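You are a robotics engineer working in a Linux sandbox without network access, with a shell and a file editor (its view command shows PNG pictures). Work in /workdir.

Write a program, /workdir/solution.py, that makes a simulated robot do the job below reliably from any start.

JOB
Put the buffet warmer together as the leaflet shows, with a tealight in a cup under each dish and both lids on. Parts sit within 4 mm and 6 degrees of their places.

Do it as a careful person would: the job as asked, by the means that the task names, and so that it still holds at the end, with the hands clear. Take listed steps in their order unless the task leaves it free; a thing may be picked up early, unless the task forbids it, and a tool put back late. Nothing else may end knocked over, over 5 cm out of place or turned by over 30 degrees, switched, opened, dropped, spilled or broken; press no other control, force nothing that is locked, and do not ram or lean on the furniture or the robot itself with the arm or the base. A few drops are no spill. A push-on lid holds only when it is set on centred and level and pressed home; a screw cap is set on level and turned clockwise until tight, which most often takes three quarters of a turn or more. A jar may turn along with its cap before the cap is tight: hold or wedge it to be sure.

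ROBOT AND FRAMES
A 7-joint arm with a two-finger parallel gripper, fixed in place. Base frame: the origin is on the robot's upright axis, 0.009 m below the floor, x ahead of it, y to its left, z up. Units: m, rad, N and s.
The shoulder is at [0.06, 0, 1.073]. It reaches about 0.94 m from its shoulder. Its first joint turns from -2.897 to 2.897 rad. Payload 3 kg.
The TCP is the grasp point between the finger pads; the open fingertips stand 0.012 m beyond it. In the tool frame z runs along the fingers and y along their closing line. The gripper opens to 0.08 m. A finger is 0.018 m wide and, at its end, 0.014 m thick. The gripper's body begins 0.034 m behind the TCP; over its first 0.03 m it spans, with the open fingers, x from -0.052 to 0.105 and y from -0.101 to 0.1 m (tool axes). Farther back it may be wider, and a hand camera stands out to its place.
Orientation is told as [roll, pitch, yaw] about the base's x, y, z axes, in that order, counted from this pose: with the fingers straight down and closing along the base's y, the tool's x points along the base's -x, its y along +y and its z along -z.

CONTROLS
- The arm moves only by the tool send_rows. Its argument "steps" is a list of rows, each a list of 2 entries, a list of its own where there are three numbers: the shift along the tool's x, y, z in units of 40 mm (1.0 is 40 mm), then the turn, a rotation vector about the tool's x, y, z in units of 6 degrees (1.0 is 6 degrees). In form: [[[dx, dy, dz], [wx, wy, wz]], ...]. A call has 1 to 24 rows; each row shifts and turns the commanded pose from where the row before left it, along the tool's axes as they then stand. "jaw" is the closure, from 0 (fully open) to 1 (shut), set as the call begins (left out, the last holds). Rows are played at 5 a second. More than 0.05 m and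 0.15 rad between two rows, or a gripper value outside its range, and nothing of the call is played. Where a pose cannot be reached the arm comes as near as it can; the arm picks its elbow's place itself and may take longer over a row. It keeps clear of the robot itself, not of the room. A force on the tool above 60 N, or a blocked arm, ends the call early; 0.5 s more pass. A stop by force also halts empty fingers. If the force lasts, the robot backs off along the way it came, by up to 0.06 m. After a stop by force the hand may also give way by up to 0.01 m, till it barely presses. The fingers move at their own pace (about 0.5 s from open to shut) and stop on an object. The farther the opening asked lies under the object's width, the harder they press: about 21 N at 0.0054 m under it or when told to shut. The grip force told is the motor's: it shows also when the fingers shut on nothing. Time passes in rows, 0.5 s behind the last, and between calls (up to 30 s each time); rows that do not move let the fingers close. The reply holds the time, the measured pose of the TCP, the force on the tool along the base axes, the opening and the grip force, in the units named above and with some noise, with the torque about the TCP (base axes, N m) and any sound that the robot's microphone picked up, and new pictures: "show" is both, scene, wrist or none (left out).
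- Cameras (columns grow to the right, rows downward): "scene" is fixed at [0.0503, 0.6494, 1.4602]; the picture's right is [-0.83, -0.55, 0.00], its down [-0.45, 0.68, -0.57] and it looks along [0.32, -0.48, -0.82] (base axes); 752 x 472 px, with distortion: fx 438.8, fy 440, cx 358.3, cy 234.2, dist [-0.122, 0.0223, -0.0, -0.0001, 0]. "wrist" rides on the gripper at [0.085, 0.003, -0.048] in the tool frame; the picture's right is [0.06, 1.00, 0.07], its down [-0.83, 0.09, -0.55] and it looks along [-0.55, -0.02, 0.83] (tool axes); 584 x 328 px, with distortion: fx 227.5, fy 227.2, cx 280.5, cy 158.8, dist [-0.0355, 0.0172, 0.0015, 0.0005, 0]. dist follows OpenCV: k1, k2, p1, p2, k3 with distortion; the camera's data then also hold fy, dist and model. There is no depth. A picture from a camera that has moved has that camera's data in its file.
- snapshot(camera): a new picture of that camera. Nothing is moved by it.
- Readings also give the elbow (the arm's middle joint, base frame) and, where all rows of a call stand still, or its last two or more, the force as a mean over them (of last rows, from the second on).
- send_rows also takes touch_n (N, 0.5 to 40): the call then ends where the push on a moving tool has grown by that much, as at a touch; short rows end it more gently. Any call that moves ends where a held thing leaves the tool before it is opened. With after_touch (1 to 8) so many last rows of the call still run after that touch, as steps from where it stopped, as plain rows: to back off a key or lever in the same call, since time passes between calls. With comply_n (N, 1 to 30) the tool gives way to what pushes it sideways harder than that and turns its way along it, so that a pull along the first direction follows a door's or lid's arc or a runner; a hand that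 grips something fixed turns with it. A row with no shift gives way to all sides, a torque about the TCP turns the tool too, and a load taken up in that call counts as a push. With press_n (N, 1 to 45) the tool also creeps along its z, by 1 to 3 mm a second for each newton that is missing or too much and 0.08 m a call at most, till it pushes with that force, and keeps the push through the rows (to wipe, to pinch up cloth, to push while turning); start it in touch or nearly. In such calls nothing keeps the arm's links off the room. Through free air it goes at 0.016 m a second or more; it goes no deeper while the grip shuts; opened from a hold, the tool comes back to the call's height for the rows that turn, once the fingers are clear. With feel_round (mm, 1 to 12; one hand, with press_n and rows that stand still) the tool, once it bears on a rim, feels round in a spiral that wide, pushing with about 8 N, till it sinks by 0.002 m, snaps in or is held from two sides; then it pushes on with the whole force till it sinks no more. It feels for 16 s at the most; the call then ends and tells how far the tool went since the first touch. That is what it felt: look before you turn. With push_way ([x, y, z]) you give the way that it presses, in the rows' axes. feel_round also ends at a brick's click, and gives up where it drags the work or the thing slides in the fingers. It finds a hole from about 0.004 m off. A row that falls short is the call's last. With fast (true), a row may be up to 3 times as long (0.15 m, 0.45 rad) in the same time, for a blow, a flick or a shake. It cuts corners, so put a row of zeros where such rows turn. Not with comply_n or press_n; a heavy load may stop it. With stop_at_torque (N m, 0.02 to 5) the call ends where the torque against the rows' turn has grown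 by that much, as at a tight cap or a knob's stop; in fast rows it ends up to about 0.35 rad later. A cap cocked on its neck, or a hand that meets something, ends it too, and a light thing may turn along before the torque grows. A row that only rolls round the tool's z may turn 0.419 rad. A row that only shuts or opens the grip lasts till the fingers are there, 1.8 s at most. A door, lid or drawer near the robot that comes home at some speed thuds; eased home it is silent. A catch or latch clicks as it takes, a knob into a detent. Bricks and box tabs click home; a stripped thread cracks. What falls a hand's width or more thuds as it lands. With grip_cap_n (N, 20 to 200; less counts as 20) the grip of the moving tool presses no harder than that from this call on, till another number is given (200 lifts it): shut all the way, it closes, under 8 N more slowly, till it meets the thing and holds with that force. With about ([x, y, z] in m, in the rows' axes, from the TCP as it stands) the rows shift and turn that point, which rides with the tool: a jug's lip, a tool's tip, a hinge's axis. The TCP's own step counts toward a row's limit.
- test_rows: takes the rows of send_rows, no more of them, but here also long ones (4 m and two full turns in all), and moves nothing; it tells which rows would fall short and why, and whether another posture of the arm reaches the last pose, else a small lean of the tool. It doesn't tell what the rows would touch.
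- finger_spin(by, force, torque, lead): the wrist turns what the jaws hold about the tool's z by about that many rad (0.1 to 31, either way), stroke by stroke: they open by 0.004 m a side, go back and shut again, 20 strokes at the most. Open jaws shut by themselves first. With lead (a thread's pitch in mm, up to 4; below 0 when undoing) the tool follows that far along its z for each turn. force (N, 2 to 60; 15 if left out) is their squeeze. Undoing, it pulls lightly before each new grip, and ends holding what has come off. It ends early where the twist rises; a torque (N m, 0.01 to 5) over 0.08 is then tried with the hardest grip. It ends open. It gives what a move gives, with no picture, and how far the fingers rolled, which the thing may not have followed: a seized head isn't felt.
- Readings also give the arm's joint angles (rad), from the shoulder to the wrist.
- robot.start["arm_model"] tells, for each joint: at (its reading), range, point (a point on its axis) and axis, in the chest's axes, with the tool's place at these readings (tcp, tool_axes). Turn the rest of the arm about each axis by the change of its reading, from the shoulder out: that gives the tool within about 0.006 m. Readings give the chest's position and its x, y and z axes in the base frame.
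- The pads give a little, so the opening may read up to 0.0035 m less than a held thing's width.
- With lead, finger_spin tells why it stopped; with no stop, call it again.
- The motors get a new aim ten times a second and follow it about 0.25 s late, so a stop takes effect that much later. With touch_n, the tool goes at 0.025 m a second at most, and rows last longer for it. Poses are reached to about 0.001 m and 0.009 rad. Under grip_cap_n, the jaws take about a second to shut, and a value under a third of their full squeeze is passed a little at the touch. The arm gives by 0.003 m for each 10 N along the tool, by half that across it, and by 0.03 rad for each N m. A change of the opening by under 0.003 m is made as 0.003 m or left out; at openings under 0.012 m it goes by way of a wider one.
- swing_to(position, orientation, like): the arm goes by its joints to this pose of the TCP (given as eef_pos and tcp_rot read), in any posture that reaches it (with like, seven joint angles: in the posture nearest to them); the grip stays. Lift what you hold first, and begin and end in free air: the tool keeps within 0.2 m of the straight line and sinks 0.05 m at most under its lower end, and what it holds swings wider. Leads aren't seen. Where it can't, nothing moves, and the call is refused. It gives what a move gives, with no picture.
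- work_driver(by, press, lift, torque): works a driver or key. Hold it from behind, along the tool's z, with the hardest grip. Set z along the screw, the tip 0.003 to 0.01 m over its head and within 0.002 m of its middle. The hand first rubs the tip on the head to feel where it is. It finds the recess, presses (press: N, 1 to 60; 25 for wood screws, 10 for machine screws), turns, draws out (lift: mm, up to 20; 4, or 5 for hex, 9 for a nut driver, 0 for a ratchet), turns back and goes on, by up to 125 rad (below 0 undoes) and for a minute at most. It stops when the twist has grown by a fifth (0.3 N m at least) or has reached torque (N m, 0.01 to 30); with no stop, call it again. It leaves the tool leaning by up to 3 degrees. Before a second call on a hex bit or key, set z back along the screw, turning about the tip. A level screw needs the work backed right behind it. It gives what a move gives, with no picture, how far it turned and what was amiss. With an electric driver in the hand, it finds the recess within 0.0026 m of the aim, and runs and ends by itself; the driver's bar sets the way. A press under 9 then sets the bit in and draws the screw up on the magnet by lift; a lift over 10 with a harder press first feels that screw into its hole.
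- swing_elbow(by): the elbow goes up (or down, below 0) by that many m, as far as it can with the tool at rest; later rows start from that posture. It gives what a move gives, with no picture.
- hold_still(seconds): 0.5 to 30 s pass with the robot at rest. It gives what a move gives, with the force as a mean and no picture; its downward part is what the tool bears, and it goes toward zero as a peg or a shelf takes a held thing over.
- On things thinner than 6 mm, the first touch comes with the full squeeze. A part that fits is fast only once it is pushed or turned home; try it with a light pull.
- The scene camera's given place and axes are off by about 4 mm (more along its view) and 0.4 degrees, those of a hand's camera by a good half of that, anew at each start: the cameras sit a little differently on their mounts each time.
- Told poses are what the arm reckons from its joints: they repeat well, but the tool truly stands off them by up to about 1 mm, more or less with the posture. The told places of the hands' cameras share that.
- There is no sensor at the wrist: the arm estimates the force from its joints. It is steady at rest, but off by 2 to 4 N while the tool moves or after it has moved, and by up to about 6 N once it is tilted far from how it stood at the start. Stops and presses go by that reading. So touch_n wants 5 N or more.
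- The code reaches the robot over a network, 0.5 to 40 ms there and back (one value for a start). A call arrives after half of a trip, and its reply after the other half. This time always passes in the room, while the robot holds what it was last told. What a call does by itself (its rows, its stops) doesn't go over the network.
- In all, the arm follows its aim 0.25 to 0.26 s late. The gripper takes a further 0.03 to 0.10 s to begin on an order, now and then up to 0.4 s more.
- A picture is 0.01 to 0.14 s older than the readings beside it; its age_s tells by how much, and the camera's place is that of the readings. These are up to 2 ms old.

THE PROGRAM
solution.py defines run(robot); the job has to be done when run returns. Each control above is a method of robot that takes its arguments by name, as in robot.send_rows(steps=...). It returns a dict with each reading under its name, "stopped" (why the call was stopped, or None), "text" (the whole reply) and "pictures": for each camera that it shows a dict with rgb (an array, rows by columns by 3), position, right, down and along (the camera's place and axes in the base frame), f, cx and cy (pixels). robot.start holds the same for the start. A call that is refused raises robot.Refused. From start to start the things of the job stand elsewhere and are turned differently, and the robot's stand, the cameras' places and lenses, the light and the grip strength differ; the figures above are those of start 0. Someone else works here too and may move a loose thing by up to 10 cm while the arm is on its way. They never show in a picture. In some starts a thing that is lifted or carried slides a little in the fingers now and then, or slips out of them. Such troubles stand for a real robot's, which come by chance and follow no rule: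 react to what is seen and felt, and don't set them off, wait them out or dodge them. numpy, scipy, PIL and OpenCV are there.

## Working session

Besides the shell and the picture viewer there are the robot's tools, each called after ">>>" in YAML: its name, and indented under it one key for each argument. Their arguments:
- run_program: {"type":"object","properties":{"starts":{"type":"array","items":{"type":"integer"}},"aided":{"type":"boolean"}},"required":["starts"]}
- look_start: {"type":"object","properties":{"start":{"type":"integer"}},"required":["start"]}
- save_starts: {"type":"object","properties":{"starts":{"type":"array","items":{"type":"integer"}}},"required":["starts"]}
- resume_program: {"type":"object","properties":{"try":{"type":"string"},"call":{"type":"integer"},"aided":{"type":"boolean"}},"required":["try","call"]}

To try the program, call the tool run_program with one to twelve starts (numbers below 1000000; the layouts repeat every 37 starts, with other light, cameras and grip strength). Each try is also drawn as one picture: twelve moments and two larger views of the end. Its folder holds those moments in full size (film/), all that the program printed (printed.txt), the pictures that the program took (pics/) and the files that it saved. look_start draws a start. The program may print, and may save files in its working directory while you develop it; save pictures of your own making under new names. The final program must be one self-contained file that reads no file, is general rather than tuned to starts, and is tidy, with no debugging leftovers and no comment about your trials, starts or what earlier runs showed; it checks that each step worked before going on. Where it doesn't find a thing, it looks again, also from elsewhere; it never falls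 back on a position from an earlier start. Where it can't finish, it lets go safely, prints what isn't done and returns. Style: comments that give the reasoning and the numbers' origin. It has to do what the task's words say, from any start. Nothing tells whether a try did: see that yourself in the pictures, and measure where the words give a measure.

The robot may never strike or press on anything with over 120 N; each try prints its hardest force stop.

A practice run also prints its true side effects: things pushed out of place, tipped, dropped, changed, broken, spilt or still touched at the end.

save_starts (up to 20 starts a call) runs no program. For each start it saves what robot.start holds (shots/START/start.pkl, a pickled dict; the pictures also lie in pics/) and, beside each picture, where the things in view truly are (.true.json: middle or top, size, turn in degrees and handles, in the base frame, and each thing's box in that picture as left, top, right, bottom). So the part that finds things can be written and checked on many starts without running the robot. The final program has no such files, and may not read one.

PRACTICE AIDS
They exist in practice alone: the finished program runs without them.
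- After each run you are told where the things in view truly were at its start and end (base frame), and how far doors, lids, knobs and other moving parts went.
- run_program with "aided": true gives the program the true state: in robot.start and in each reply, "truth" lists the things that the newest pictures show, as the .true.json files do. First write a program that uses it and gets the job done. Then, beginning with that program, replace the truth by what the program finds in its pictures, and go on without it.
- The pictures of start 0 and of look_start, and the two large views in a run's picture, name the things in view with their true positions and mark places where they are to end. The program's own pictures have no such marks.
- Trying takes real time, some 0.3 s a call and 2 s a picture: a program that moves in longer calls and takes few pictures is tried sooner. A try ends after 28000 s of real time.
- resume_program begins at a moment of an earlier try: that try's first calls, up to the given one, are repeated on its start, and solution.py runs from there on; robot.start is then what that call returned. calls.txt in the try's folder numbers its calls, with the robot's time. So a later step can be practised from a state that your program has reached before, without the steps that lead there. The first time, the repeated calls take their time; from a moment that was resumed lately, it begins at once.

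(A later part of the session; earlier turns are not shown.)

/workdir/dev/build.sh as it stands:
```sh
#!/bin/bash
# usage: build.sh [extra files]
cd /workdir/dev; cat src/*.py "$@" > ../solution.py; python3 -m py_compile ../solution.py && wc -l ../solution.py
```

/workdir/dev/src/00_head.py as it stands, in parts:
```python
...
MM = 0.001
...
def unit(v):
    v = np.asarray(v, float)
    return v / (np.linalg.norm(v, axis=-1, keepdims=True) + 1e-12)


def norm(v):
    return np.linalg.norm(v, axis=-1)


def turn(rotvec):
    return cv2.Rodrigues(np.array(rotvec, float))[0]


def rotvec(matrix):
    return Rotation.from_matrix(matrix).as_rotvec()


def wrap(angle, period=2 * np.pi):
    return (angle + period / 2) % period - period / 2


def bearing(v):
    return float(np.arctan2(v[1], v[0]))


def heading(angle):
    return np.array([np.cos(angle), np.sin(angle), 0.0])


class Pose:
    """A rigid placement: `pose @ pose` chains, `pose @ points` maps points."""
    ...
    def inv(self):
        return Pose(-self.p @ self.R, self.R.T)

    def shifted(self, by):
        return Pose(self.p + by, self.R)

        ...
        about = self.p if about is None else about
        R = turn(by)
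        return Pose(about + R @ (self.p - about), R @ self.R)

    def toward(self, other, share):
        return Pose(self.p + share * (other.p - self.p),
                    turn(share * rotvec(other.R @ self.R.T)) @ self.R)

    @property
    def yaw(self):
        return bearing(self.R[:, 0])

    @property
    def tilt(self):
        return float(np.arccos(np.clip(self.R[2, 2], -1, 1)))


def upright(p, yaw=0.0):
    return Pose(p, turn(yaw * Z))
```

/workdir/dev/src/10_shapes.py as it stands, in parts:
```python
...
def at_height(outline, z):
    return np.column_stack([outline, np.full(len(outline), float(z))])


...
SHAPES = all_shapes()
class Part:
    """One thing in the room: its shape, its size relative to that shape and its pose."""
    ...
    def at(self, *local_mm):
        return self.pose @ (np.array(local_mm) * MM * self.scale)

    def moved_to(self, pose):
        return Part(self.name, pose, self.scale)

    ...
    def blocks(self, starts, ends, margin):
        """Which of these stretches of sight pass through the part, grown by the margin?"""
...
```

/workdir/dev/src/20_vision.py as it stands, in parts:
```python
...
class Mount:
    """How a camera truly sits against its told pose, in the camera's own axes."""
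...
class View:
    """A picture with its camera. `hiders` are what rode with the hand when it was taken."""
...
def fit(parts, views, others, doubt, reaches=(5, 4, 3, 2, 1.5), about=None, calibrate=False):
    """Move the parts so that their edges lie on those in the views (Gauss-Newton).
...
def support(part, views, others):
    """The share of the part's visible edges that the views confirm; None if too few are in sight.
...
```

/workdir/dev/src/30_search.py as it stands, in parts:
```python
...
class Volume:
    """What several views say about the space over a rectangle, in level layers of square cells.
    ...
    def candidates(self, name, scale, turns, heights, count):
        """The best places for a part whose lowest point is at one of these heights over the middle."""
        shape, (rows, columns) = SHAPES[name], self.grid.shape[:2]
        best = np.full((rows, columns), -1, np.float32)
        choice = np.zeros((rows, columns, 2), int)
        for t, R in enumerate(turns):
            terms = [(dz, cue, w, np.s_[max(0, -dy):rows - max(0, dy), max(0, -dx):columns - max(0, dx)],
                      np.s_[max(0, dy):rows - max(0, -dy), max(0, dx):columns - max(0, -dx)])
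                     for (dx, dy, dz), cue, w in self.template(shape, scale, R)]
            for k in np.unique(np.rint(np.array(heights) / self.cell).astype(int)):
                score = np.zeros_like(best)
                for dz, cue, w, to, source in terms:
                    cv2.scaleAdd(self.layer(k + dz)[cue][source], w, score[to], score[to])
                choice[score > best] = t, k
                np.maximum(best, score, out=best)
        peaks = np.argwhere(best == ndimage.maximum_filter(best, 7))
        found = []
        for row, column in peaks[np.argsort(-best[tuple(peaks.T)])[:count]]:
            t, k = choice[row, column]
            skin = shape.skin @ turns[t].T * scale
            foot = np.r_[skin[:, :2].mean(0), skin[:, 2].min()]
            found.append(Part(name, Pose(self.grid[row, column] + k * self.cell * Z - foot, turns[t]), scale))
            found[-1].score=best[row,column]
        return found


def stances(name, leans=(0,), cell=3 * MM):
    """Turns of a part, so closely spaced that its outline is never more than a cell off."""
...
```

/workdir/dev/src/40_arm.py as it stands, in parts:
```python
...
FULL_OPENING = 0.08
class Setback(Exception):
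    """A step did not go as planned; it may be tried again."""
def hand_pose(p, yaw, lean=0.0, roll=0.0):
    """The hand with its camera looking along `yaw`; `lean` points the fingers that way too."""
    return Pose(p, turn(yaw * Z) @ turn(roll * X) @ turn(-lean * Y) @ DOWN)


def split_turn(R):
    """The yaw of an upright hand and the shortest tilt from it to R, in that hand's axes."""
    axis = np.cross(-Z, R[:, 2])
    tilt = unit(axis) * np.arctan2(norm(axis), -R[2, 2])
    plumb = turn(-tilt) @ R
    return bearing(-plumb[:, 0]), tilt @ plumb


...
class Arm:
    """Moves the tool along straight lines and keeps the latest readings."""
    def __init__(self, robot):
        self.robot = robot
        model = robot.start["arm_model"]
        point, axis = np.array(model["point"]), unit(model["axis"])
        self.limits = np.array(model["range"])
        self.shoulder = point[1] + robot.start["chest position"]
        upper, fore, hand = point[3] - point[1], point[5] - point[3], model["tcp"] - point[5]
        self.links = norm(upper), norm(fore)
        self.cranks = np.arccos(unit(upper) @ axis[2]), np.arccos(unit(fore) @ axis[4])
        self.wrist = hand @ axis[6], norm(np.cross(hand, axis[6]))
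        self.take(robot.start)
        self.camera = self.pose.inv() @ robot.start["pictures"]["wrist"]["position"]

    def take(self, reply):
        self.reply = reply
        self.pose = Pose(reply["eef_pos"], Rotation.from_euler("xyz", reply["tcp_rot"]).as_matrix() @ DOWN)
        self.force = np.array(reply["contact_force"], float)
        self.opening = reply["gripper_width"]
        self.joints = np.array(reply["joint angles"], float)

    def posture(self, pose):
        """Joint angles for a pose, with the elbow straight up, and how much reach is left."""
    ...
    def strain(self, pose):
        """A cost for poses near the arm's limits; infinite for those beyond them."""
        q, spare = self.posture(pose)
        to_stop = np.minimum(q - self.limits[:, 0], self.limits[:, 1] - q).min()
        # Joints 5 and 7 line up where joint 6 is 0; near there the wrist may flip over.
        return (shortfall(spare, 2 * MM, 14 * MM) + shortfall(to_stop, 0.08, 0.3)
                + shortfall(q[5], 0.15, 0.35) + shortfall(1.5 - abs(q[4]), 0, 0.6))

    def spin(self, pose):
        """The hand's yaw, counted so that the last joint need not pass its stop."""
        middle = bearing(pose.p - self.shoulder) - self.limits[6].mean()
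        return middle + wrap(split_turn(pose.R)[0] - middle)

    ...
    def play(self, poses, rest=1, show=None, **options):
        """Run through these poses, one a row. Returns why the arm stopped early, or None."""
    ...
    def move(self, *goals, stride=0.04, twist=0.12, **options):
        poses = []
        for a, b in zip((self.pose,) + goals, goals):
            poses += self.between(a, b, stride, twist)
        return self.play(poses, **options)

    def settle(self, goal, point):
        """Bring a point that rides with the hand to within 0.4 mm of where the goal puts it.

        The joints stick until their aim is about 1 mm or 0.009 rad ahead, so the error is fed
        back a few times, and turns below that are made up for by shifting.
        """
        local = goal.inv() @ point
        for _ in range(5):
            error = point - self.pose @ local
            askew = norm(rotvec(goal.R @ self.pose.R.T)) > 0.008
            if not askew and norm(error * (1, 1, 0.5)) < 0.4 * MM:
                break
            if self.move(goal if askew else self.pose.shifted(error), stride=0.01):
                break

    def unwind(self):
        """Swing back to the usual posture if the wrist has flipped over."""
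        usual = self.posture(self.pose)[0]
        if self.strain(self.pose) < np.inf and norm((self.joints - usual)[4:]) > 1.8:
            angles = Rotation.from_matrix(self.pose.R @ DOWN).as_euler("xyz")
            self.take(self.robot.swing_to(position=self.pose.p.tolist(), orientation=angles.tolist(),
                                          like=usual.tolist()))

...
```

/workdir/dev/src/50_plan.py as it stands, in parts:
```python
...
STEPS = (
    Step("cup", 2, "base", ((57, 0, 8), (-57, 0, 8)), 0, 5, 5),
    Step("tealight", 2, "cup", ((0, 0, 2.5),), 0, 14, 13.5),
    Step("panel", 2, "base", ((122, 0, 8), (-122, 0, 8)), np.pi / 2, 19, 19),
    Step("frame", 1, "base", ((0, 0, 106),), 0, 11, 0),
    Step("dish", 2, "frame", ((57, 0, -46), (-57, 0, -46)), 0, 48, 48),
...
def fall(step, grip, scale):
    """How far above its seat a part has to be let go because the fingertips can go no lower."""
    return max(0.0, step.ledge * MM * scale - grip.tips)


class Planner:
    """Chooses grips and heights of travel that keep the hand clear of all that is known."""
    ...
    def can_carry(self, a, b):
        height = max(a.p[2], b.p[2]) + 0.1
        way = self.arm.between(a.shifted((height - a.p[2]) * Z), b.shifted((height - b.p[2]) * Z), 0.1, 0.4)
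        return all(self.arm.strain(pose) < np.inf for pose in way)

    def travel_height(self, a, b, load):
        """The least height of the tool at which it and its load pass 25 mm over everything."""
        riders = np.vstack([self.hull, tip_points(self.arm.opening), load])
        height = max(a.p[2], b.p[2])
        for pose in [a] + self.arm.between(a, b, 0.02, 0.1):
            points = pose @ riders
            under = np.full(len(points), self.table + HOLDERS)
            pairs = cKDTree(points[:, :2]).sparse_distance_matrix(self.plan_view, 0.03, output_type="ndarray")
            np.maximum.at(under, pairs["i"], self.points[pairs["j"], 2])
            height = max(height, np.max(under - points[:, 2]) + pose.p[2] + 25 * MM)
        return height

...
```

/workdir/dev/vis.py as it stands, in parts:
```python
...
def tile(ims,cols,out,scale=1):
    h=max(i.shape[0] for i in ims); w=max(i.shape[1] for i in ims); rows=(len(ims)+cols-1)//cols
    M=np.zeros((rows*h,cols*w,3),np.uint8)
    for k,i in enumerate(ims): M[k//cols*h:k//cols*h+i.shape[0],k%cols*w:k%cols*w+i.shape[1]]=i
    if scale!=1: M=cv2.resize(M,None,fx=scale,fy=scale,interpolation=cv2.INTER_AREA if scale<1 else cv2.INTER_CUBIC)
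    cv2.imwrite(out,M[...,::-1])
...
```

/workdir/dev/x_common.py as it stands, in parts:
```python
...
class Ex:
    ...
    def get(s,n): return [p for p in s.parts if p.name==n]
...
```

```bash
cd /workdir/dev; cat > src/60_scene.py <<'E'
# ------------------------------------------------------------ keeping track

# Large parts come first, since they hide small ones and rule out look-alikes.
KIT = {"base": 1, "frame": 1, "panel": 2, "dish": 2, "lid": 2, "tealight": 2, "cup": 2}
USUAL_TABLE = 0.74      # where the search for the table's height begins
SEEN = 0.55             # a part that is there shows 0.7 to 0.95 of its edges, clutter up to 0.45

# Doubts for `fit`: a part that is free, one that lies level, and one that has only slid a little.
FREE = np.repeat([4 * MM, 0.1], 3)
LEVEL = np.array([0.01, 0.01, 0.01, 0.001, 0.001, 0.05])
SLID = np.array([1.5 * MM, 1.5 * MM, 0.05 * MM, 2e-4, 2e-4, 0.01])


class Scene:
    """Knows where the parts are, and moves the camera about to find out."""

    def __init__(self, arm):
        self.arm = arm
        self.mount = Mount(3 * MM, 0.005)
        self.loose = []
        self.placed = []        # the base, and what has been seen to sit in its seat
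        self.table = USUAL_TABLE
        self.scale = 0.96

    @property
    def parts(self):
        return self.placed + self.loose

    def others(self, part):
        return [other for other in self.parts if other is not part]

    def missing(self, name):
        return KIT[name] - sum(part.name == name for part in self.parts)

    def picture(self):
        self.arm.play([], 2, show="wrist")
        fingers = [Part("finger", self.arm.pose @ upright(side * self.arm.opening / 2 * Y, yaw))
                   for side, yaw in ((1, 0), (-1, np.pi))]
        return View(self.arm.reply["pictures"]["wrist"], self.mount, fingers)

    def travel(self, goal, held=None):
        """Go up, across and down. A load is carried low, so that it has not far to fall."""
        arm = self.arm
        load = arm.pose.inv() @ held.skin() if held else np.zeros((0, 3))
        height = Planner(arm, self.table, self.others(held)).travel_height(arm.pose, goal, load)
        # The empty hand also stays over anything that may have been moved: panels stand 0.12 m tall.
        height = max(height, 0 if held else self.table + 0.16)
        pace = dict(stride=0.025, twist=0.09) if held else {}
        for pose in (arm.pose.at_height(height), goal.at_height(height)):
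            arm.go(pose, **pace)
        if not held:
            arm.unwind()
        arm.go(goal, **pace, **({} if goal.p[2] > self.table + 0.16 and not held else {"touch_n": 8}))

    def look(self, target, yaw, height=0.19, back=0.5, lean=0.0, over=0.16):
        """A picture from `height` above the target and `back` times that short of it.

        The wish gives way to the arm's reach, and the tool stays `over` the table.
        """
        out = bearing(target - self.arm.shoulder)
        hand = hand_pose(target, out + np.clip(wrap(yaw - out - 0.8) + 0.8, -1.6, 3.2), lean)
        eye = target + height * (Z - back * heading(self.arm.spin(hand)))
        hand = hand.shifted(eye - hand @ self.arm.camera)
        hand = hand.at_height(max(hand.p[2], self.table + over))
        for _ in range(20):
            if self.arm.strain(hand) < 0.5:
                break
            # The arm works best about 0.6 m from its axis.
            offset = (hand.p - self.arm.shoulder) * (1, 1, 0)
            hand = hand.shifted(0.015 * unit(offset) * np.sign(0.6 - norm(offset)))
        self.travel(hand.at_height(Planner(self.arm, self.table, self.parts).travel_height(hand, hand)))
        return self.picture()

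    def track(self, part, views, doubt=FREE):
        """Fit a part from where it is thought to be, and keep the result if the views bear it out."""
        others, best, pose = self.others(part), SEEN, None
        # Rims have two edges 3 mm apart; a fit that has taken one for the other is begun anew.
        for nudge in np.vstack([np.zeros(3), np.diag(doubt[:3]), -np.diag(doubt[:3])]):
            trial = part.moved_to(part.pose.shifted(0.75 * nudge))
            fit([trial], views, others, doubt)
            share = support(trial, views, others) or 0
            if share > best:
                best, pose = share, trial.pose
            if best > 0.85:
                break
        part.pose = pose or part.pose
        part.share=best if pose else share
        return pose is not None

    def is_possible(self, part):
        """A part can be neither in the table nor in another part, but dishes and cups are hollow."""
        skin = part.skin()
        for other in self.others(part):
            if other.name == part.name and norm(other.middle() - part.middle()) < 12 * MM:
                return False
            if other.name not in ("dish", "cup") and other.blocks(skin, skin, -1.5 * MM).mean() > 0.15:
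                return False
        return skin[:, 2].min() > self.table - 5 * MM

    def search(self, name, volume, turns, heights):
        """Add the missing parts of a kind that stand out in the volume and that its views bear out."""
        if not self.missing(name):
            return
        rated = []
        for score, part in volume.candidates(name, self.scale, turns, heights, 7):
            fit([part], volume.views, self.parts, FREE)
            share = support(part, volume.views, self.parts) or 0
            # Search scores run like the support, but a good 0.1 lower.
            if share > SEEN and score + share > 1.05:
                rated.append((score + share, part))
        for _, part in sorted(rated, key=lambda entry: -entry[0]):
            if self.missing(name) and self.is_possible(part):
                (self.placed if name == "base" else self.loose).append(part)

    def search_table(self, volume):
        """Search for parts that stand on the table or a board; small ones may lie on a board's edge."""
        for name in KIT:
            leans = (0,) if SHAPES[name].period else (0, 0.3)
            self.search(name, volume, stances(name, leans), (0, 0.003, 0.006, 0.009))

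    def base_guesses(self):
        """Rough places of the base: first from the fixed camera, then from a sweep of the hand's."""
        def best_in(view, count):
            volume = Volume([view], upright(self.arm.shoulder).at_height(USUAL_TABLE), (1, 1), 5 * MM)
            # In one view, height and size cannot be told apart; only the place counts here.
            for score, part in volume.candidates("base", self.scale, stances("base", cell=5 * MM),
                                                 (-0.04, -0.02, 0, 0.02, 0.04), count):
                ray = part.pose.p - view.pose.p
                if score > 0.45:
                    yield upright(view.pose.p + ray * (USUAL_TABLE - view.pose.p[2]) / ray[2], part.pose.yaw)

        yield from best_in(View(self.arm.robot.start["pictures"]["scene"], Mount(4 * MM, 0.007)), 1)
        for way in (0.7, 0, -0.7, -1.4, 1.4, 2.1):
            self.travel(hand_pose(self.arm.shoulder + 0.45 * heading(way), way))
            yield from best_in(self.picture(), 1)

    def overview(self, base, over=0.16):
        """Views of the base and of both its sides. Turning and leaning the hand shows how the camera sits."""
        out = bearing(base.p - self.arm.shoulder)
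        out += wrap(base.yaw + np.pi / 2 - out, np.pi)
        middle = upright(base.p, out)
        # ahead of the base, to its left, the hand's yaw, the camera's height, the hand's lean
        stations = ((-0.08, 0.36, 0, 0.33, 0), (0, 0.35, -1.5, 0.33, 0), (0, 0, -1.5, 0.25, 0.25),
                    (-0.08, 0, 0, 0.33, 0), (0, 0, 0, 0.27, -0.35), (-0.08, -0.33, 0, 0.33, 0),
                    (0, -0.33, 1.5, 0.33, 0), (0, 0, 1.5, 0.25, 0.25), (-0.05, 0, 3.0, 0.27, 0))
        return [self.look(middle @ (ahead, left, 0), out + yaw, height, 0.5 + 0.7 * lean, lean, over)
                for ahead, left, yaw, height, lean in stations]

    def survey(self):
        """Find the base, calibrate the camera on it and find the other parts beside it."""
        for guess in self.base_guesses():
            views = self.overview(guess)
            (_, base), = Volume(views, guess, (0.22, 0.16)).candidates(
                "base", self.scale, stances("base"), np.arange(-0.04, 0.04, 0.003), 1)
            fit([base], views, [], LEVEL, (9, 8, 7, 6, 5, 5, 4, 4, 3, 3, 2, 1.5), calibrate=True)
            if (support(base, views, []) or 0) > 0.65:
                self.placed, self.table, self.scale = [base], base.pose.p[2], base.scale
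                self.search_table(Volume(views, upright(base.pose.p, base.pose.yaw), (0.7, 0.35)))
                large = [part for part in self.parts if part.shape.period]
                fit(large, views, self.parts, np.r_[LEVEL, np.tile(FREE, len(large) - 1)], calibrate=True)
                self.table, self.scale = base.pose.p[2], base.scale
                for part in self.parts:
                    part.scale = self.scale
                return
            self.mount.error = np.zeros(6)
        raise Setback("the warmer's base is nowhere to be seen")

    def shift_warmer(self, part, before):
        """One of the placed parts has been found to have moved: the others went with it."""
        motion = part.pose @ before.inv()
        for other in self.placed:
            if other is not part:
                other.pose = motion @ other.pose

    def recheck(self, views, spot):
        """Forget the loose parts near a spot that are not where they were."""
        for part in list(self.loose):
            if norm((part.pose.p - spot)[:2]) < 0.15 and not self.track(part, views):
                self.loose.remove(part)

    def take_stock(self, spot):
        """After a surprise: look all round the spot, and then farther, for whatever has moved."""
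        spot = np.r_[spot[:2], self.table]
        out = bearing(spot - self.arm.shoulder)
        views = [self.look(spot, out + yaw, 0.29, 0.45, over=0.23) for yaw in (-1.5, 0, 1.5, 3.0)]
        self.recheck(views, spot)
        volume = Volume(views, upright(spot), (0.22, 0.22))
        self.search_table(volume)
        for name, leans in product(KIT, ((0,), (0.15, 0.3))):
            self.search(name, volume, stances(name, leans), np.arange(0, 0.135, 0.006))
        if any(map(self.missing, KIT)):
            base = self.placed[0].pose
            views += self.overview(base, 0.23)
            self.search_table(Volume(views, upright(base.p, base.yaw), (0.7, 0.35)))


E
cat > src/70_job.py <<'E'
# ---------------------------------------------------------------- building

MOST_SETBACKS = 12


class Builder:
    """Takes the leaflet's steps in their order, and repeats one until it is seen to have worked."""

    def __init__(self, robot):
        self.arm = Arm(robot)
        self.scene = Scene(self.arm)
        self.tried = []         # grips that have failed in this step

    def lacking(self, step):
        return step.count - sum(part.name == step.name for part in self.scene.placed)

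    def free_seats(self, step):
        """The empty seats of a step, each with the part that carries it."""
        placed = self.scene.placed
        seats = {upright(carrier.at(*place), carrier.pose.yaw + step.yaw): carrier
                 for carrier in placed if carrier.name == step.carrier for place in step.places}
        return {seat: carrier for seat, carrier in seats.items()
                if not any(part.name == step.name and norm(part.pose.p - seat.p) < 0.02 for part in placed)}

    def accept(self, step, part):
        """Count a part as placed if it sits in a seat, well within the 4 mm and 6 degrees asked."""
        for seat in self.free_seats(step):
            off = part.middle() - part.moved_to(seat).middle()
            askew = abs(wrap(part.pose.yaw - seat.yaw, np.pi)) if part.shape.period else 0
            # A part that hangs on a rim or a tab stands at least 4 mm higher at one side.
            uneven = np.ptp(part.shape.skin[:, :2] @ part.pose.R[2, :2])
            if norm(off[:2]) < 3.2 * MM and abs(off[2]) < 2.5 * MM and askew < 0.06 and uneven < 3 * MM:
                self.scene.loose.remove(part)
                self.scene.placed.append(part)
                self.tried = []
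                return True
        return False

    def plan(self, step, parts):
        best = None
        for part in parts:
            planner = Planner(self.arm, self.scene.table, self.scene.others(part))
            bound = best.cost if best else np.inf
            best = planner.best(step, part, self.free_seats(step), self.tried, bound) or best
        if not best:
            raise Setback(f"no {step.name} is in sight and within reach")
        return best

    def approach(self, step):
        """Choose a part and measure it from close by, from beside the grip and from over it."""
        arm, scene = self.arm, self.scene
        part, grip, *_ = self.plan(step, [part for part in scene.loose if part.name == step.name])
        self.focus = part
        yaw = arm.spin(part.pose @ grip.hand)
        aside = yaw - np.copysign(1.4, yaw - bearing(part.pose.p - arm.shoulder) - 0.8)
        arm.grip(FULL_OPENING)
        if not scene.track(part, [scene.look(part.middle(), way) for way in (aside, yaw)]):
            raise Setback(f"the {part.name} is no longer where it was")
        return part

    def pick(self, plan):
        arm, scene = self.arm, self.scene
        part, grip = plan.part, plan.grip
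        arm.grip(grip.opening)
        # The last look is taken with the fingertips 25 mm over the part.
        rise = part.skin()[:, 2].max() - (part.pose @ grip.hand).p[2] + 37 * MM
        scene.travel((part.pose @ grip.hand).shifted(rise * Z))
        if not scene.track(part, [scene.picture()], SLID):
            raise Setback(f"the {part.name} has been moved")
        hand = part.pose @ grip.hand
        self.tried.append(hand)
        up = unit(Z - hand.R[:, 1] * hand.R[2, 1])
        near = hand.shifted((rise - 20 * MM) * up)
        arm.go(near, touch_n=8)
        arm.settle(near, near.p)
        arm.move(hand, stride=0.004, touch_n=6)
        if norm(arm.pose.p - hand.p) > 4 * MM:
            raise Setback(f"the hand met something on its way to the {part.name}")
        # A tealight is wax in thin foil; the rest is steel.
        arm.grip(0, 6, grip_cap_n=25 if part.name == "tealight" else 60)
        if not 0.6 * grip.width < arm.opening < grip.width + 4 * MM:
            raise Setback(f"the fingers missed the {part.name}")
        # The pads centre the part and turn it square to themselves; other errors stay.
        error = hand.inv() @ arm.pose
        self.hold = (grip.hand @ Pose(error.p * (1, 0, 1), turn(rotvec(error.R) * Y))).inv()
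        arm.held_width = arm.opening
        try:
            arm.go(arm.pose.shifted(25 * MM * Z), stride=0.006)
        finally:
            part.pose = arm.pose @ self.hold

    def sight_in(self, part, carrier):
        """See the held part and what it goes onto in one picture, so that the camera's errors cancel."""
        arm, scene = self.arm, self.scene
        view = scene.picture()
        arm.check_hold()
        seen = part.moved_to(arm.pose @ self.hold)
        fit([seen], [view], scene.others(part), IN_HAND[part.name], (9, 7, 5, 4, 3, 2, 1.5), about=arm.pose)
        if (support(seen, [view], scene.others(part)) or 0) > SEEN:
            self.hold = arm.pose.inv() @ seen.pose
        part.pose = arm.pose @ self.hold
        before = carrier.pose
        if scene.track(carrier, [view], SLID) and carrier.name in ("base", "frame"):
            scene.shift_warmer(carrier, before)

    def set_down(self, step, plan):
        arm, scene, part = self.arm, self.scene, plan.part
        carrier = min(self.free_seats(step).items(), key=lambda item: norm(item[0].p - plan.seat.p))[1]
        place = upright(carrier.pose.p, carrier.pose.yaw).inv() @ plan.seat
        entry, drop = step.entry * MM * part.scale, fall(step, plan.grip, part.scale)
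        scene.travel((plan.seat @ self.hold.inv()).shifted((entry + 25 * MM) * Z), part)
        # Should the part catch on its seat's edge, aim a little to each side in turn.
        for aside in MM * np.array([(0, 0, 0), (0, 0, 0), (0, 1.5, 0), (0, -1.5, 0), (2, 0, 0), (-2, 0, 0)]):
            if not aside.any():
                arm.go((plan.seat @ self.hold.inv()).shifted((entry + 25 * MM) * Z), stride=0.01)
                self.sight_in(part, carrier)
            seat = upright(carrier.pose.p, carrier.pose.yaw) @ place @ Pose(aside)
            over = seat.shifted((entry + 4 * MM) * Z)
            arm.move(over @ self.hold.inv(), touch_n=8)
            arm.settle(over @ self.hold.inv(), over.p)
            arm.check_hold()
            arm.move(arm.pose.shifted((drop - entry - 7 * MM) * Z), stride=0.003, touch_n=6)
            part.pose = arm.pose @ self.hold
            arm.check_hold()
            if part.pose.p[2] - seat.p[2] < drop + 3.5 * MM:
                break
            arm.go(arm.pose.shifted((over.p[2] - part.pose.p[2]) * Z), stride=0.006)
        else:
            arm.move(arm.pose.shifted((drop - entry - 7 * MM) * Z), stride=0.003, touch_n=6)
        self.let_go()
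        part.pose = seat
        return carrier

    def let_go(self):
        """Open just enough to be clear of the part, and rise slowly until the fingers are past it."""
        arm = self.arm
        arm.held_width = 0
        arm.grip(arm.opening + 10 * MM, 4)
        arm.move(arm.pose.shifted(0.04 * Z), stride=0.01)

    def inspect(self, step, part, carrier):
        arm, scene = self.arm, self.scene
        yaw = arm.spin(arm.pose)
        aside = yaw - np.copysign(1.4, yaw - bearing(part.pose.p - arm.shoulder) - 0.8)
        scene.travel(arm.pose.at_height(max(arm.pose.p[2], scene.table + 0.17)))
        arm.grip(FULL_OPENING)
        views = [scene.look(part.middle(), way) for way in (yaw, aside)]
        before = carrier.pose
        if carrier.name in ("base", "frame") and scene.track(carrier, views, SLID):
            scene.shift_warmer(carrier, before)
        if not (scene.track(part, views) and self.accept(step, part)):
            raise Setback(f"the {part.name} does not sit right")

    def add_one(self, step):
        part = self.approach(step)
        if not self.accept(step, part):
            plan = self.plan(step, [part])
            self.pick(plan)
            self.inspect(step, part, self.set_down(step, plan))

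    def recover(self):
        arm = self.arm
        if arm.held_width:
            self.focus.pose = arm.pose @ self.hold
        if arm.reply["grasp_force"] > 5 and arm.opening > MM:
            arm.move(arm.pose.at_height(self.scene.table + 14 * MM), touch_n=6)
            self.let_go()
        arm.held_width = 0
        arm.move(arm.pose.at_height(self.scene.table + 0.23), stride=0.015)
        arm.grip(FULL_OPENING)
        arm.unwind()
        self.scene.take_stock(self.focus.pose.p)

    def build(self):
        self.scene.survey()
        self.focus = self.scene.placed[0]
        setbacks = 0
        while any(map(self.lacking, STEPS)):
            try:
                self.add_one(next(filter(self.lacking, STEPS)))
            except Setback as why:
                setbacks += 1
                if setbacks > MOST_SETBACKS:
                    raise
                print(f"Looking again: {why}.")
                self.recover()


def run(robot):
    builder = Builder(robot)
    try:
        builder.build()
        print("The buffet warmer is complete.")
    except (Setback, robot.Refused) as why:
        left = ", ".join(f"{builder.lacking(step)} x {step.name}" for step in STEPS if builder.lacking(step))
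        print(f"Stopped, because {why}. Not in place: {left}.")
E
python3 - <<'E'
s=open('src/70_job.py').read()
s=s.replace("MOST_SETBACKS = 12\n",'''MOST_SETBACKS = 12

# How far a part may sit off its grip, along and about the tool's axes. Flat pads leave it free
# only in their own plane; a dish also sags in its pinch, and a round knob may roll.
IN_HAND = {name: np.array([2 * MM, 0.3 * MM, 2 * MM, 0.003, 0.05, 0.003]) for name in KIT}
IN_HAND["frame"] = np.array([2 * MM, 0.3 * MM, 2 * MM, 0.01, 0.05, 0.003])
IN_HAND["dish"] = np.array([2 * MM, 1 * MM, 2 * MM, 0.07, 0.05, 0.01])
IN_HAND["lid"] = np.array([2 * MM, 0.5 * MM, 2 * MM, 0.02, 0.05, 0.05])
''')
open('src/70_job.py','w').write(s)
s=open('src/00_head.py').read()
a=s.index("    def toward"); b=s.index("    @property\n    def yaw")
s=s[:a]+'''    def at_height(self, z):
        return Pose((*self.p[:2], z), self.R)

'''+s[b:]
open('src/00_head.py','w').write(s)
s=open('src/30_search.py').read()
s=s.replace('''            found.append(Part(name, Pose(self.grid[row, column] + k * self.cell * Z - foot, turns[t]), scale))
            found[-1].score=best[row,column]
''','''            pose = Pose(self.grid[row, column] + k * self.cell * Z - foot, turns[t])
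            found.append((best[row, column], Part(name, pose, scale)))
''')
open('src/30_search.py','w').write(s)
s=open('src/50_plan.py').read()
s=s.replace("a.shifted((height - a.p[2]) * Z), b.shifted((height - b.p[2]) * Z)","a.at_height(height), b.at_height(height)").replace("def travel_height(self, a, b, load):","def travel_height(self, a, b, load=np.zeros((0, 3))):")
open('src/50_plan.py','w').write(s)
s=open('src/40_arm.py').read()
s=s.replace('''        self.take(robot.start)
''','''        self.held_width = 0.0       # of the part in the fingers, if there is one
        self.take(robot.start)
''').replace('''    def settle(''','''    def check_hold(self):
        if self.opening < 0.7 * self.held_width:
            raise Setback("the part slipped out of the fingers")

    def go(self, goal, **options):
        """A move through free air: it has to arrive, and with its load."""
        if norm(goal.p - self.pose.p) > 2 * MM or norm(rotvec(goal.R @ self.pose.R.T)) > 0.02:
            stopped = self.move(goal, **options)
            self.check_hold()
            if norm(goal.p - self.pose.p) > 6 * MM:
                raise Setback(f"the hand fell short of its aim ({stopped})")

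    def settle(''')
open('src/40_arm.py','w').write(s)
E
cat > x_log.py <<'E'

# ---- dev logging
import pickle,time,traceback
np.set_printoptions(suppress=True,linewidth=200,precision=4)
NAMES={'warmer base':'base','top frame':'frame','side panel':'panel','burner cup':'cup','tealight':'tealight','small steel dish':'dish','small steel lid':'lid'}
LOG=[]; EV=[]; TXT=[]
def note(*a): TXT.append('%3d '%(len(LOG)-1)+' '.join(str(x) for x in a))
def strip(r): return {**r,'pictures':{k:{a:b for a,b in p.items() if a!='rgb'} for k,p in r.get('pictures',{}).items()}}
def mm(v): return (np.asarray(v)*1000).round(1).tolist()
def dump(p): return (p.name,p.pose.p,p.pose.R,p.scale)
def vs_truth(p):
    T=[t for t in (LOG[-1][2].get('truth') or []) if NAMES.get(t['name'])==p.name]
    if not T: return ''
    t=min(T,key=lambda t:norm(t['centre']-p.middle())); return 'err %s tilt %.1f/%d'%(mm(p.middle()-t['centre']),np.degrees(p.pose.tilt),t['tilt'])
class Spy:
    def __init__(s,r): s.r=r; s.start=r.start; s.Refused=r.Refused; LOG.append(('start',{},strip(r.start)))
    def __getattr__(s,n):
        def f(**k):
            r=getattr(s.r,n)(**k); LOG.append((n,k,strip(r)))
            if r['stopped'] or n!='send_rows': note('  ',n,(r['stopped'] or '')[:70],r['eef_pos'],r['contact_force'],r['gripper_width'])
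            return r
        return f
def wrap_method(cls,name):
    def deco(f):
        old=getattr(cls,name); setattr(cls,name,lambda s,*a,**k:f(old,s,*a,**k))
    return deco
@wrap_method(Scene,'picture')
def _(old,s):
    v=old(s); v.n=len(LOG)-1; return v
@wrap_method(Scene,'track')
def _(old,s,p,V,*a,**k):
    b=dump(p); ok=old(s,p,V,*a,**k); EV.append(('track',[v.n for v in V],b,dump(p),[dump(q) for q in s.others(p)],s.mount.error,a,ok,p.share))
    note('track',p.name,len(V),'ok' if ok else 'FAIL','%.2f'%p.share,mm(p.pose.p-b[1]),vs_truth(p)); return ok
@wrap_method(Scene,'survey')
def _(old,s):
    old(s); note('survey',mm(s.mount.error),'scale %.4f table %.4f'%(s.scale,s.table),[n for n in KIT if s.missing(n)])
@wrap_method(Scene,'take_stock')
def _(old,s,*a):
    note('STOCK'); EV.append(('stock',len(LOG),a,[dump(q) for q in s.placed],[dump(q) for q in s.loose],s.mount.error)); old(s,*a); note('stock: missing',[n for n in KIT if s.missing(n)])
@wrap_method(Builder,'pick')
def _(old,s,plan,*a):
    h=plan.part.pose@plan.grip.hand
    note('PICK',plan.part.name,'cost %.2f'%plan.cost,mm(plan.grip.hand.p),'lean',np.degrees(split_turn(plan.grip.hand.R)[1]).round(),'q',s.arm.posture(h)[0].round(2)); r=old(s,plan,*a); note('  held',s.arm.opening,s.arm.reply['grasp_force'],s.arm.joints); return r
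@wrap_method(Builder,'sight_in')
def _(old,s,p,*a):
    b=s.hold; r=old(s,p,*a); d=s.hold@b.inv(); EV.append(('hand',[len(LOG)-1],dump(p.moved_to(s.arm.pose@b)),dump(p),[dump(q) for q in s.scene.others(p)],s.scene.mount.error))
    note('  in hand',mm(d.p),np.degrees(rotvec(d.R)).round(1),'foot',mm(s.hold.p-b.p),s.arm.opening,vs_truth(p),'before',vs_truth(p.moved_to(s.arm.pose@b))); return r
@wrap_method(Builder,'accept')
def _(old,s,st,p):
    for seat in s.free_seats(st):
        if norm(seat.p-p.pose.p)<.03: note('  seat',p.name,mm(seat.R.T@(p.middle()-p.moved_to(seat).middle())),'tilt %.1f yaw %.1f'%(np.degrees(p.pose.tilt),np.degrees(wrap(p.pose.yaw-seat.yaw,np.pi))))
    return old(s,st,p)
_run=run; _print=print
def print(*a): note(*a); _print(len(LOG)-1,*a)
def run(robot):
    t=time.process_time()
    try: _run(Spy(robot))
    except Exception: _print(traceback.format_exc()[-700:])
    note('cpu',time.process_time()-t); pickle.dump((LOG,EV),open('log.pkl','wb')); open('notes.txt','w').write('\n'.join(TXT)+'\n')
E
./build.sh x_log.py
```

```text
1413 ../solution.py
```

>>> run_program:
  starts: [9,7]
  aided: true

```text
start 9: the program ran to its end; ended at 1401 s after 823 calls; force stops 0; side effects: none; picture: runs/009_start9/film.png
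truly, at the start (base frame, m): warmer base middle [0.567, 0.477, 0.75], turned -49.0 degrees; top frame middle [0.435, 0.37, 0.752], turned 124.0 degrees; side panel middle [0.724, 0.281, 0.798], turned 133.0 degrees; burner cup middle [0.577, 0.235, 0.752], turned 41.0 degrees; tealight middle [0.682, 0.085, 0.749], turned 30.0 degrees; small steel dish middle [0.236, 0.55, 0.769], turned 71.0 degrees; small steel lid middle [0.145, 0.682, 0.761], turned -171.0 degrees; side panel middle [0.748, 0.314, 0.798], turned 133.0 degrees; burner cup middle [0.661, 0.16, 0.752], turned 144.0 degrees; tealight middle [0.634, 0.267, 0.756], turned 79.0 degrees; small steel dish middle [0.364, 0.65, 0.769], turned -21.0 degrees; small steel lid middle [0.267, 0.769, 0.761], turned 103.0 degrees; serving board middle [0.274, 0.66, 0.741], turned -57.0 degrees
truly, at the end (base frame, m): warmer base middle [0.567, 0.477, 0.75], turned -49.0 degrees; top frame middle [0.566, 0.475, 0.855], turned 131.0 degrees; side panel middle [0.643, 0.387, 0.798], turned -139.0 degrees; small steel dish middle [0.53, 0.517, 0.822], turned -49.0 degrees; small steel lid middle [0.145, 0.682, 0.761], turned -171.0 degrees; side panel middle [0.489, 0.566, 0.798], turned -139.0 degrees; small steel dish middle [0.603, 0.433, 0.822], turned -49.0 degrees; small steel lid middle [0.267, 0.769, 0.761], turned 103.0 degrees; buffet warmer leaflet middle [0.838, 0.563, 0.87], turned -61.0 degrees; slotted board middle [0.677, 0.248, 0.749], turned -47.0 degrees
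302 Looking again: the dish does not sit right.
387 Looking again: the dish does not sit right.
426 Looking again: no dish is in sight and within reach.
528 Looking again: the dish does not sit right.
640 Looking again: the dish does not sit right.
666 Looking again: the fingers missed the dish.
699 Looking again: the hand met something on its way to the dish.
728 Looking again: the hand met something on its way to the dish.
754 Looking again: the hand met something on its way to the dish.
785 Looking again: the fingers missed the dish.
799 Looking again: no dish is in sight and within reach.
811 Looking again: no dish is in sight and within reach.
823 Stopped, because no dish is in sight and within reach. Not in place: 1 x dish, 2 x lid.

start 7: the program ran to its end; ended at 1437 s after 901 calls; force stops 0; side effects: none; picture: runs/009_start7/film.png
truly, at the start (base frame, m): warmer base middle [0.617, 0.385, 0.761], turned -50.0 degrees; top frame middle [0.475, 0.269, 0.763], turned -50.0 degrees; side panel middle [0.769, 0.179, 0.807], turned -88.0 degrees; burner cup middle [0.643, 0.147, 0.764], turned 81.0 degrees; tealight middle [0.705, 0.189, 0.767], turned -43.0 degrees; small steel dish middle [0.421, 0.707, 0.78], turned 37.0 degrees; small steel lid middle [0.484, 0.577, 0.772], turned 104.0 degrees; side panel middle [0.805, 0.233, 0.807], turned 134.0 degrees; burner cup middle [0.728, 0.09, 0.764], turned 8.0 degrees; tealight middle [0.805, 0.048, 0.76], turned 160.0 degrees; small steel dish middle [0.279, 0.635, 0.78], turned -98.0 degrees; small steel lid middle [0.364, 0.497, 0.772], turned 147.0 degrees
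truly, at the end (base frame, m): warmer base middle [0.617, 0.385, 0.761], turned -50.0 degrees; top frame middle [0.618, 0.385, 0.863], turned -50.0 degrees; side panel middle [0.544, 0.473, 0.808], turned -140.0 degrees; small steel dish middle [0.653, 0.346, 0.831], turned -50.0 degrees; small steel lid middle [0.653, 0.347, 0.864], turned 130.0 degrees; side panel middle [0.692, 0.299, 0.808], turned -140.0 degrees; small steel dish middle [0.586, 0.426, 0.831], turned -50.0 degrees; small steel lid middle [0.583, 0.431, 0.868], turned 130.0 degrees; slotted board middle [0.737, 0.153, 0.76], turned -49.0 degrees; buffet warmer leaflet middle [0.894, 0.514, 0.881], turned -46.0 degrees; serving board middle [0.389, 0.593, 0.752], turned -48.0 degrees
287 Looking again: the frame does not sit right.
459 Looking again: the dish does not sit right.
485 Looking again: the fingers missed the dish.
515 Looking again: the hand met something on its way to the dish.
542 Looking again: the hand met something on its way to the dish.
553 Looking again: no dish is in sight and within reach.
572 Looking again: no dish is in sight and within reach.
583 Looking again: no dish is in sight and within reach.
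595 Looking again: no dish is in sight and within reach.
675 Looking again: the lid does not sit right.
754 Looking again: the lid does not sit right.
821 Looking again: the lid does not sit right.
901 Stopped, because the lid does not sit right. Not in place: 2 x lid.
```

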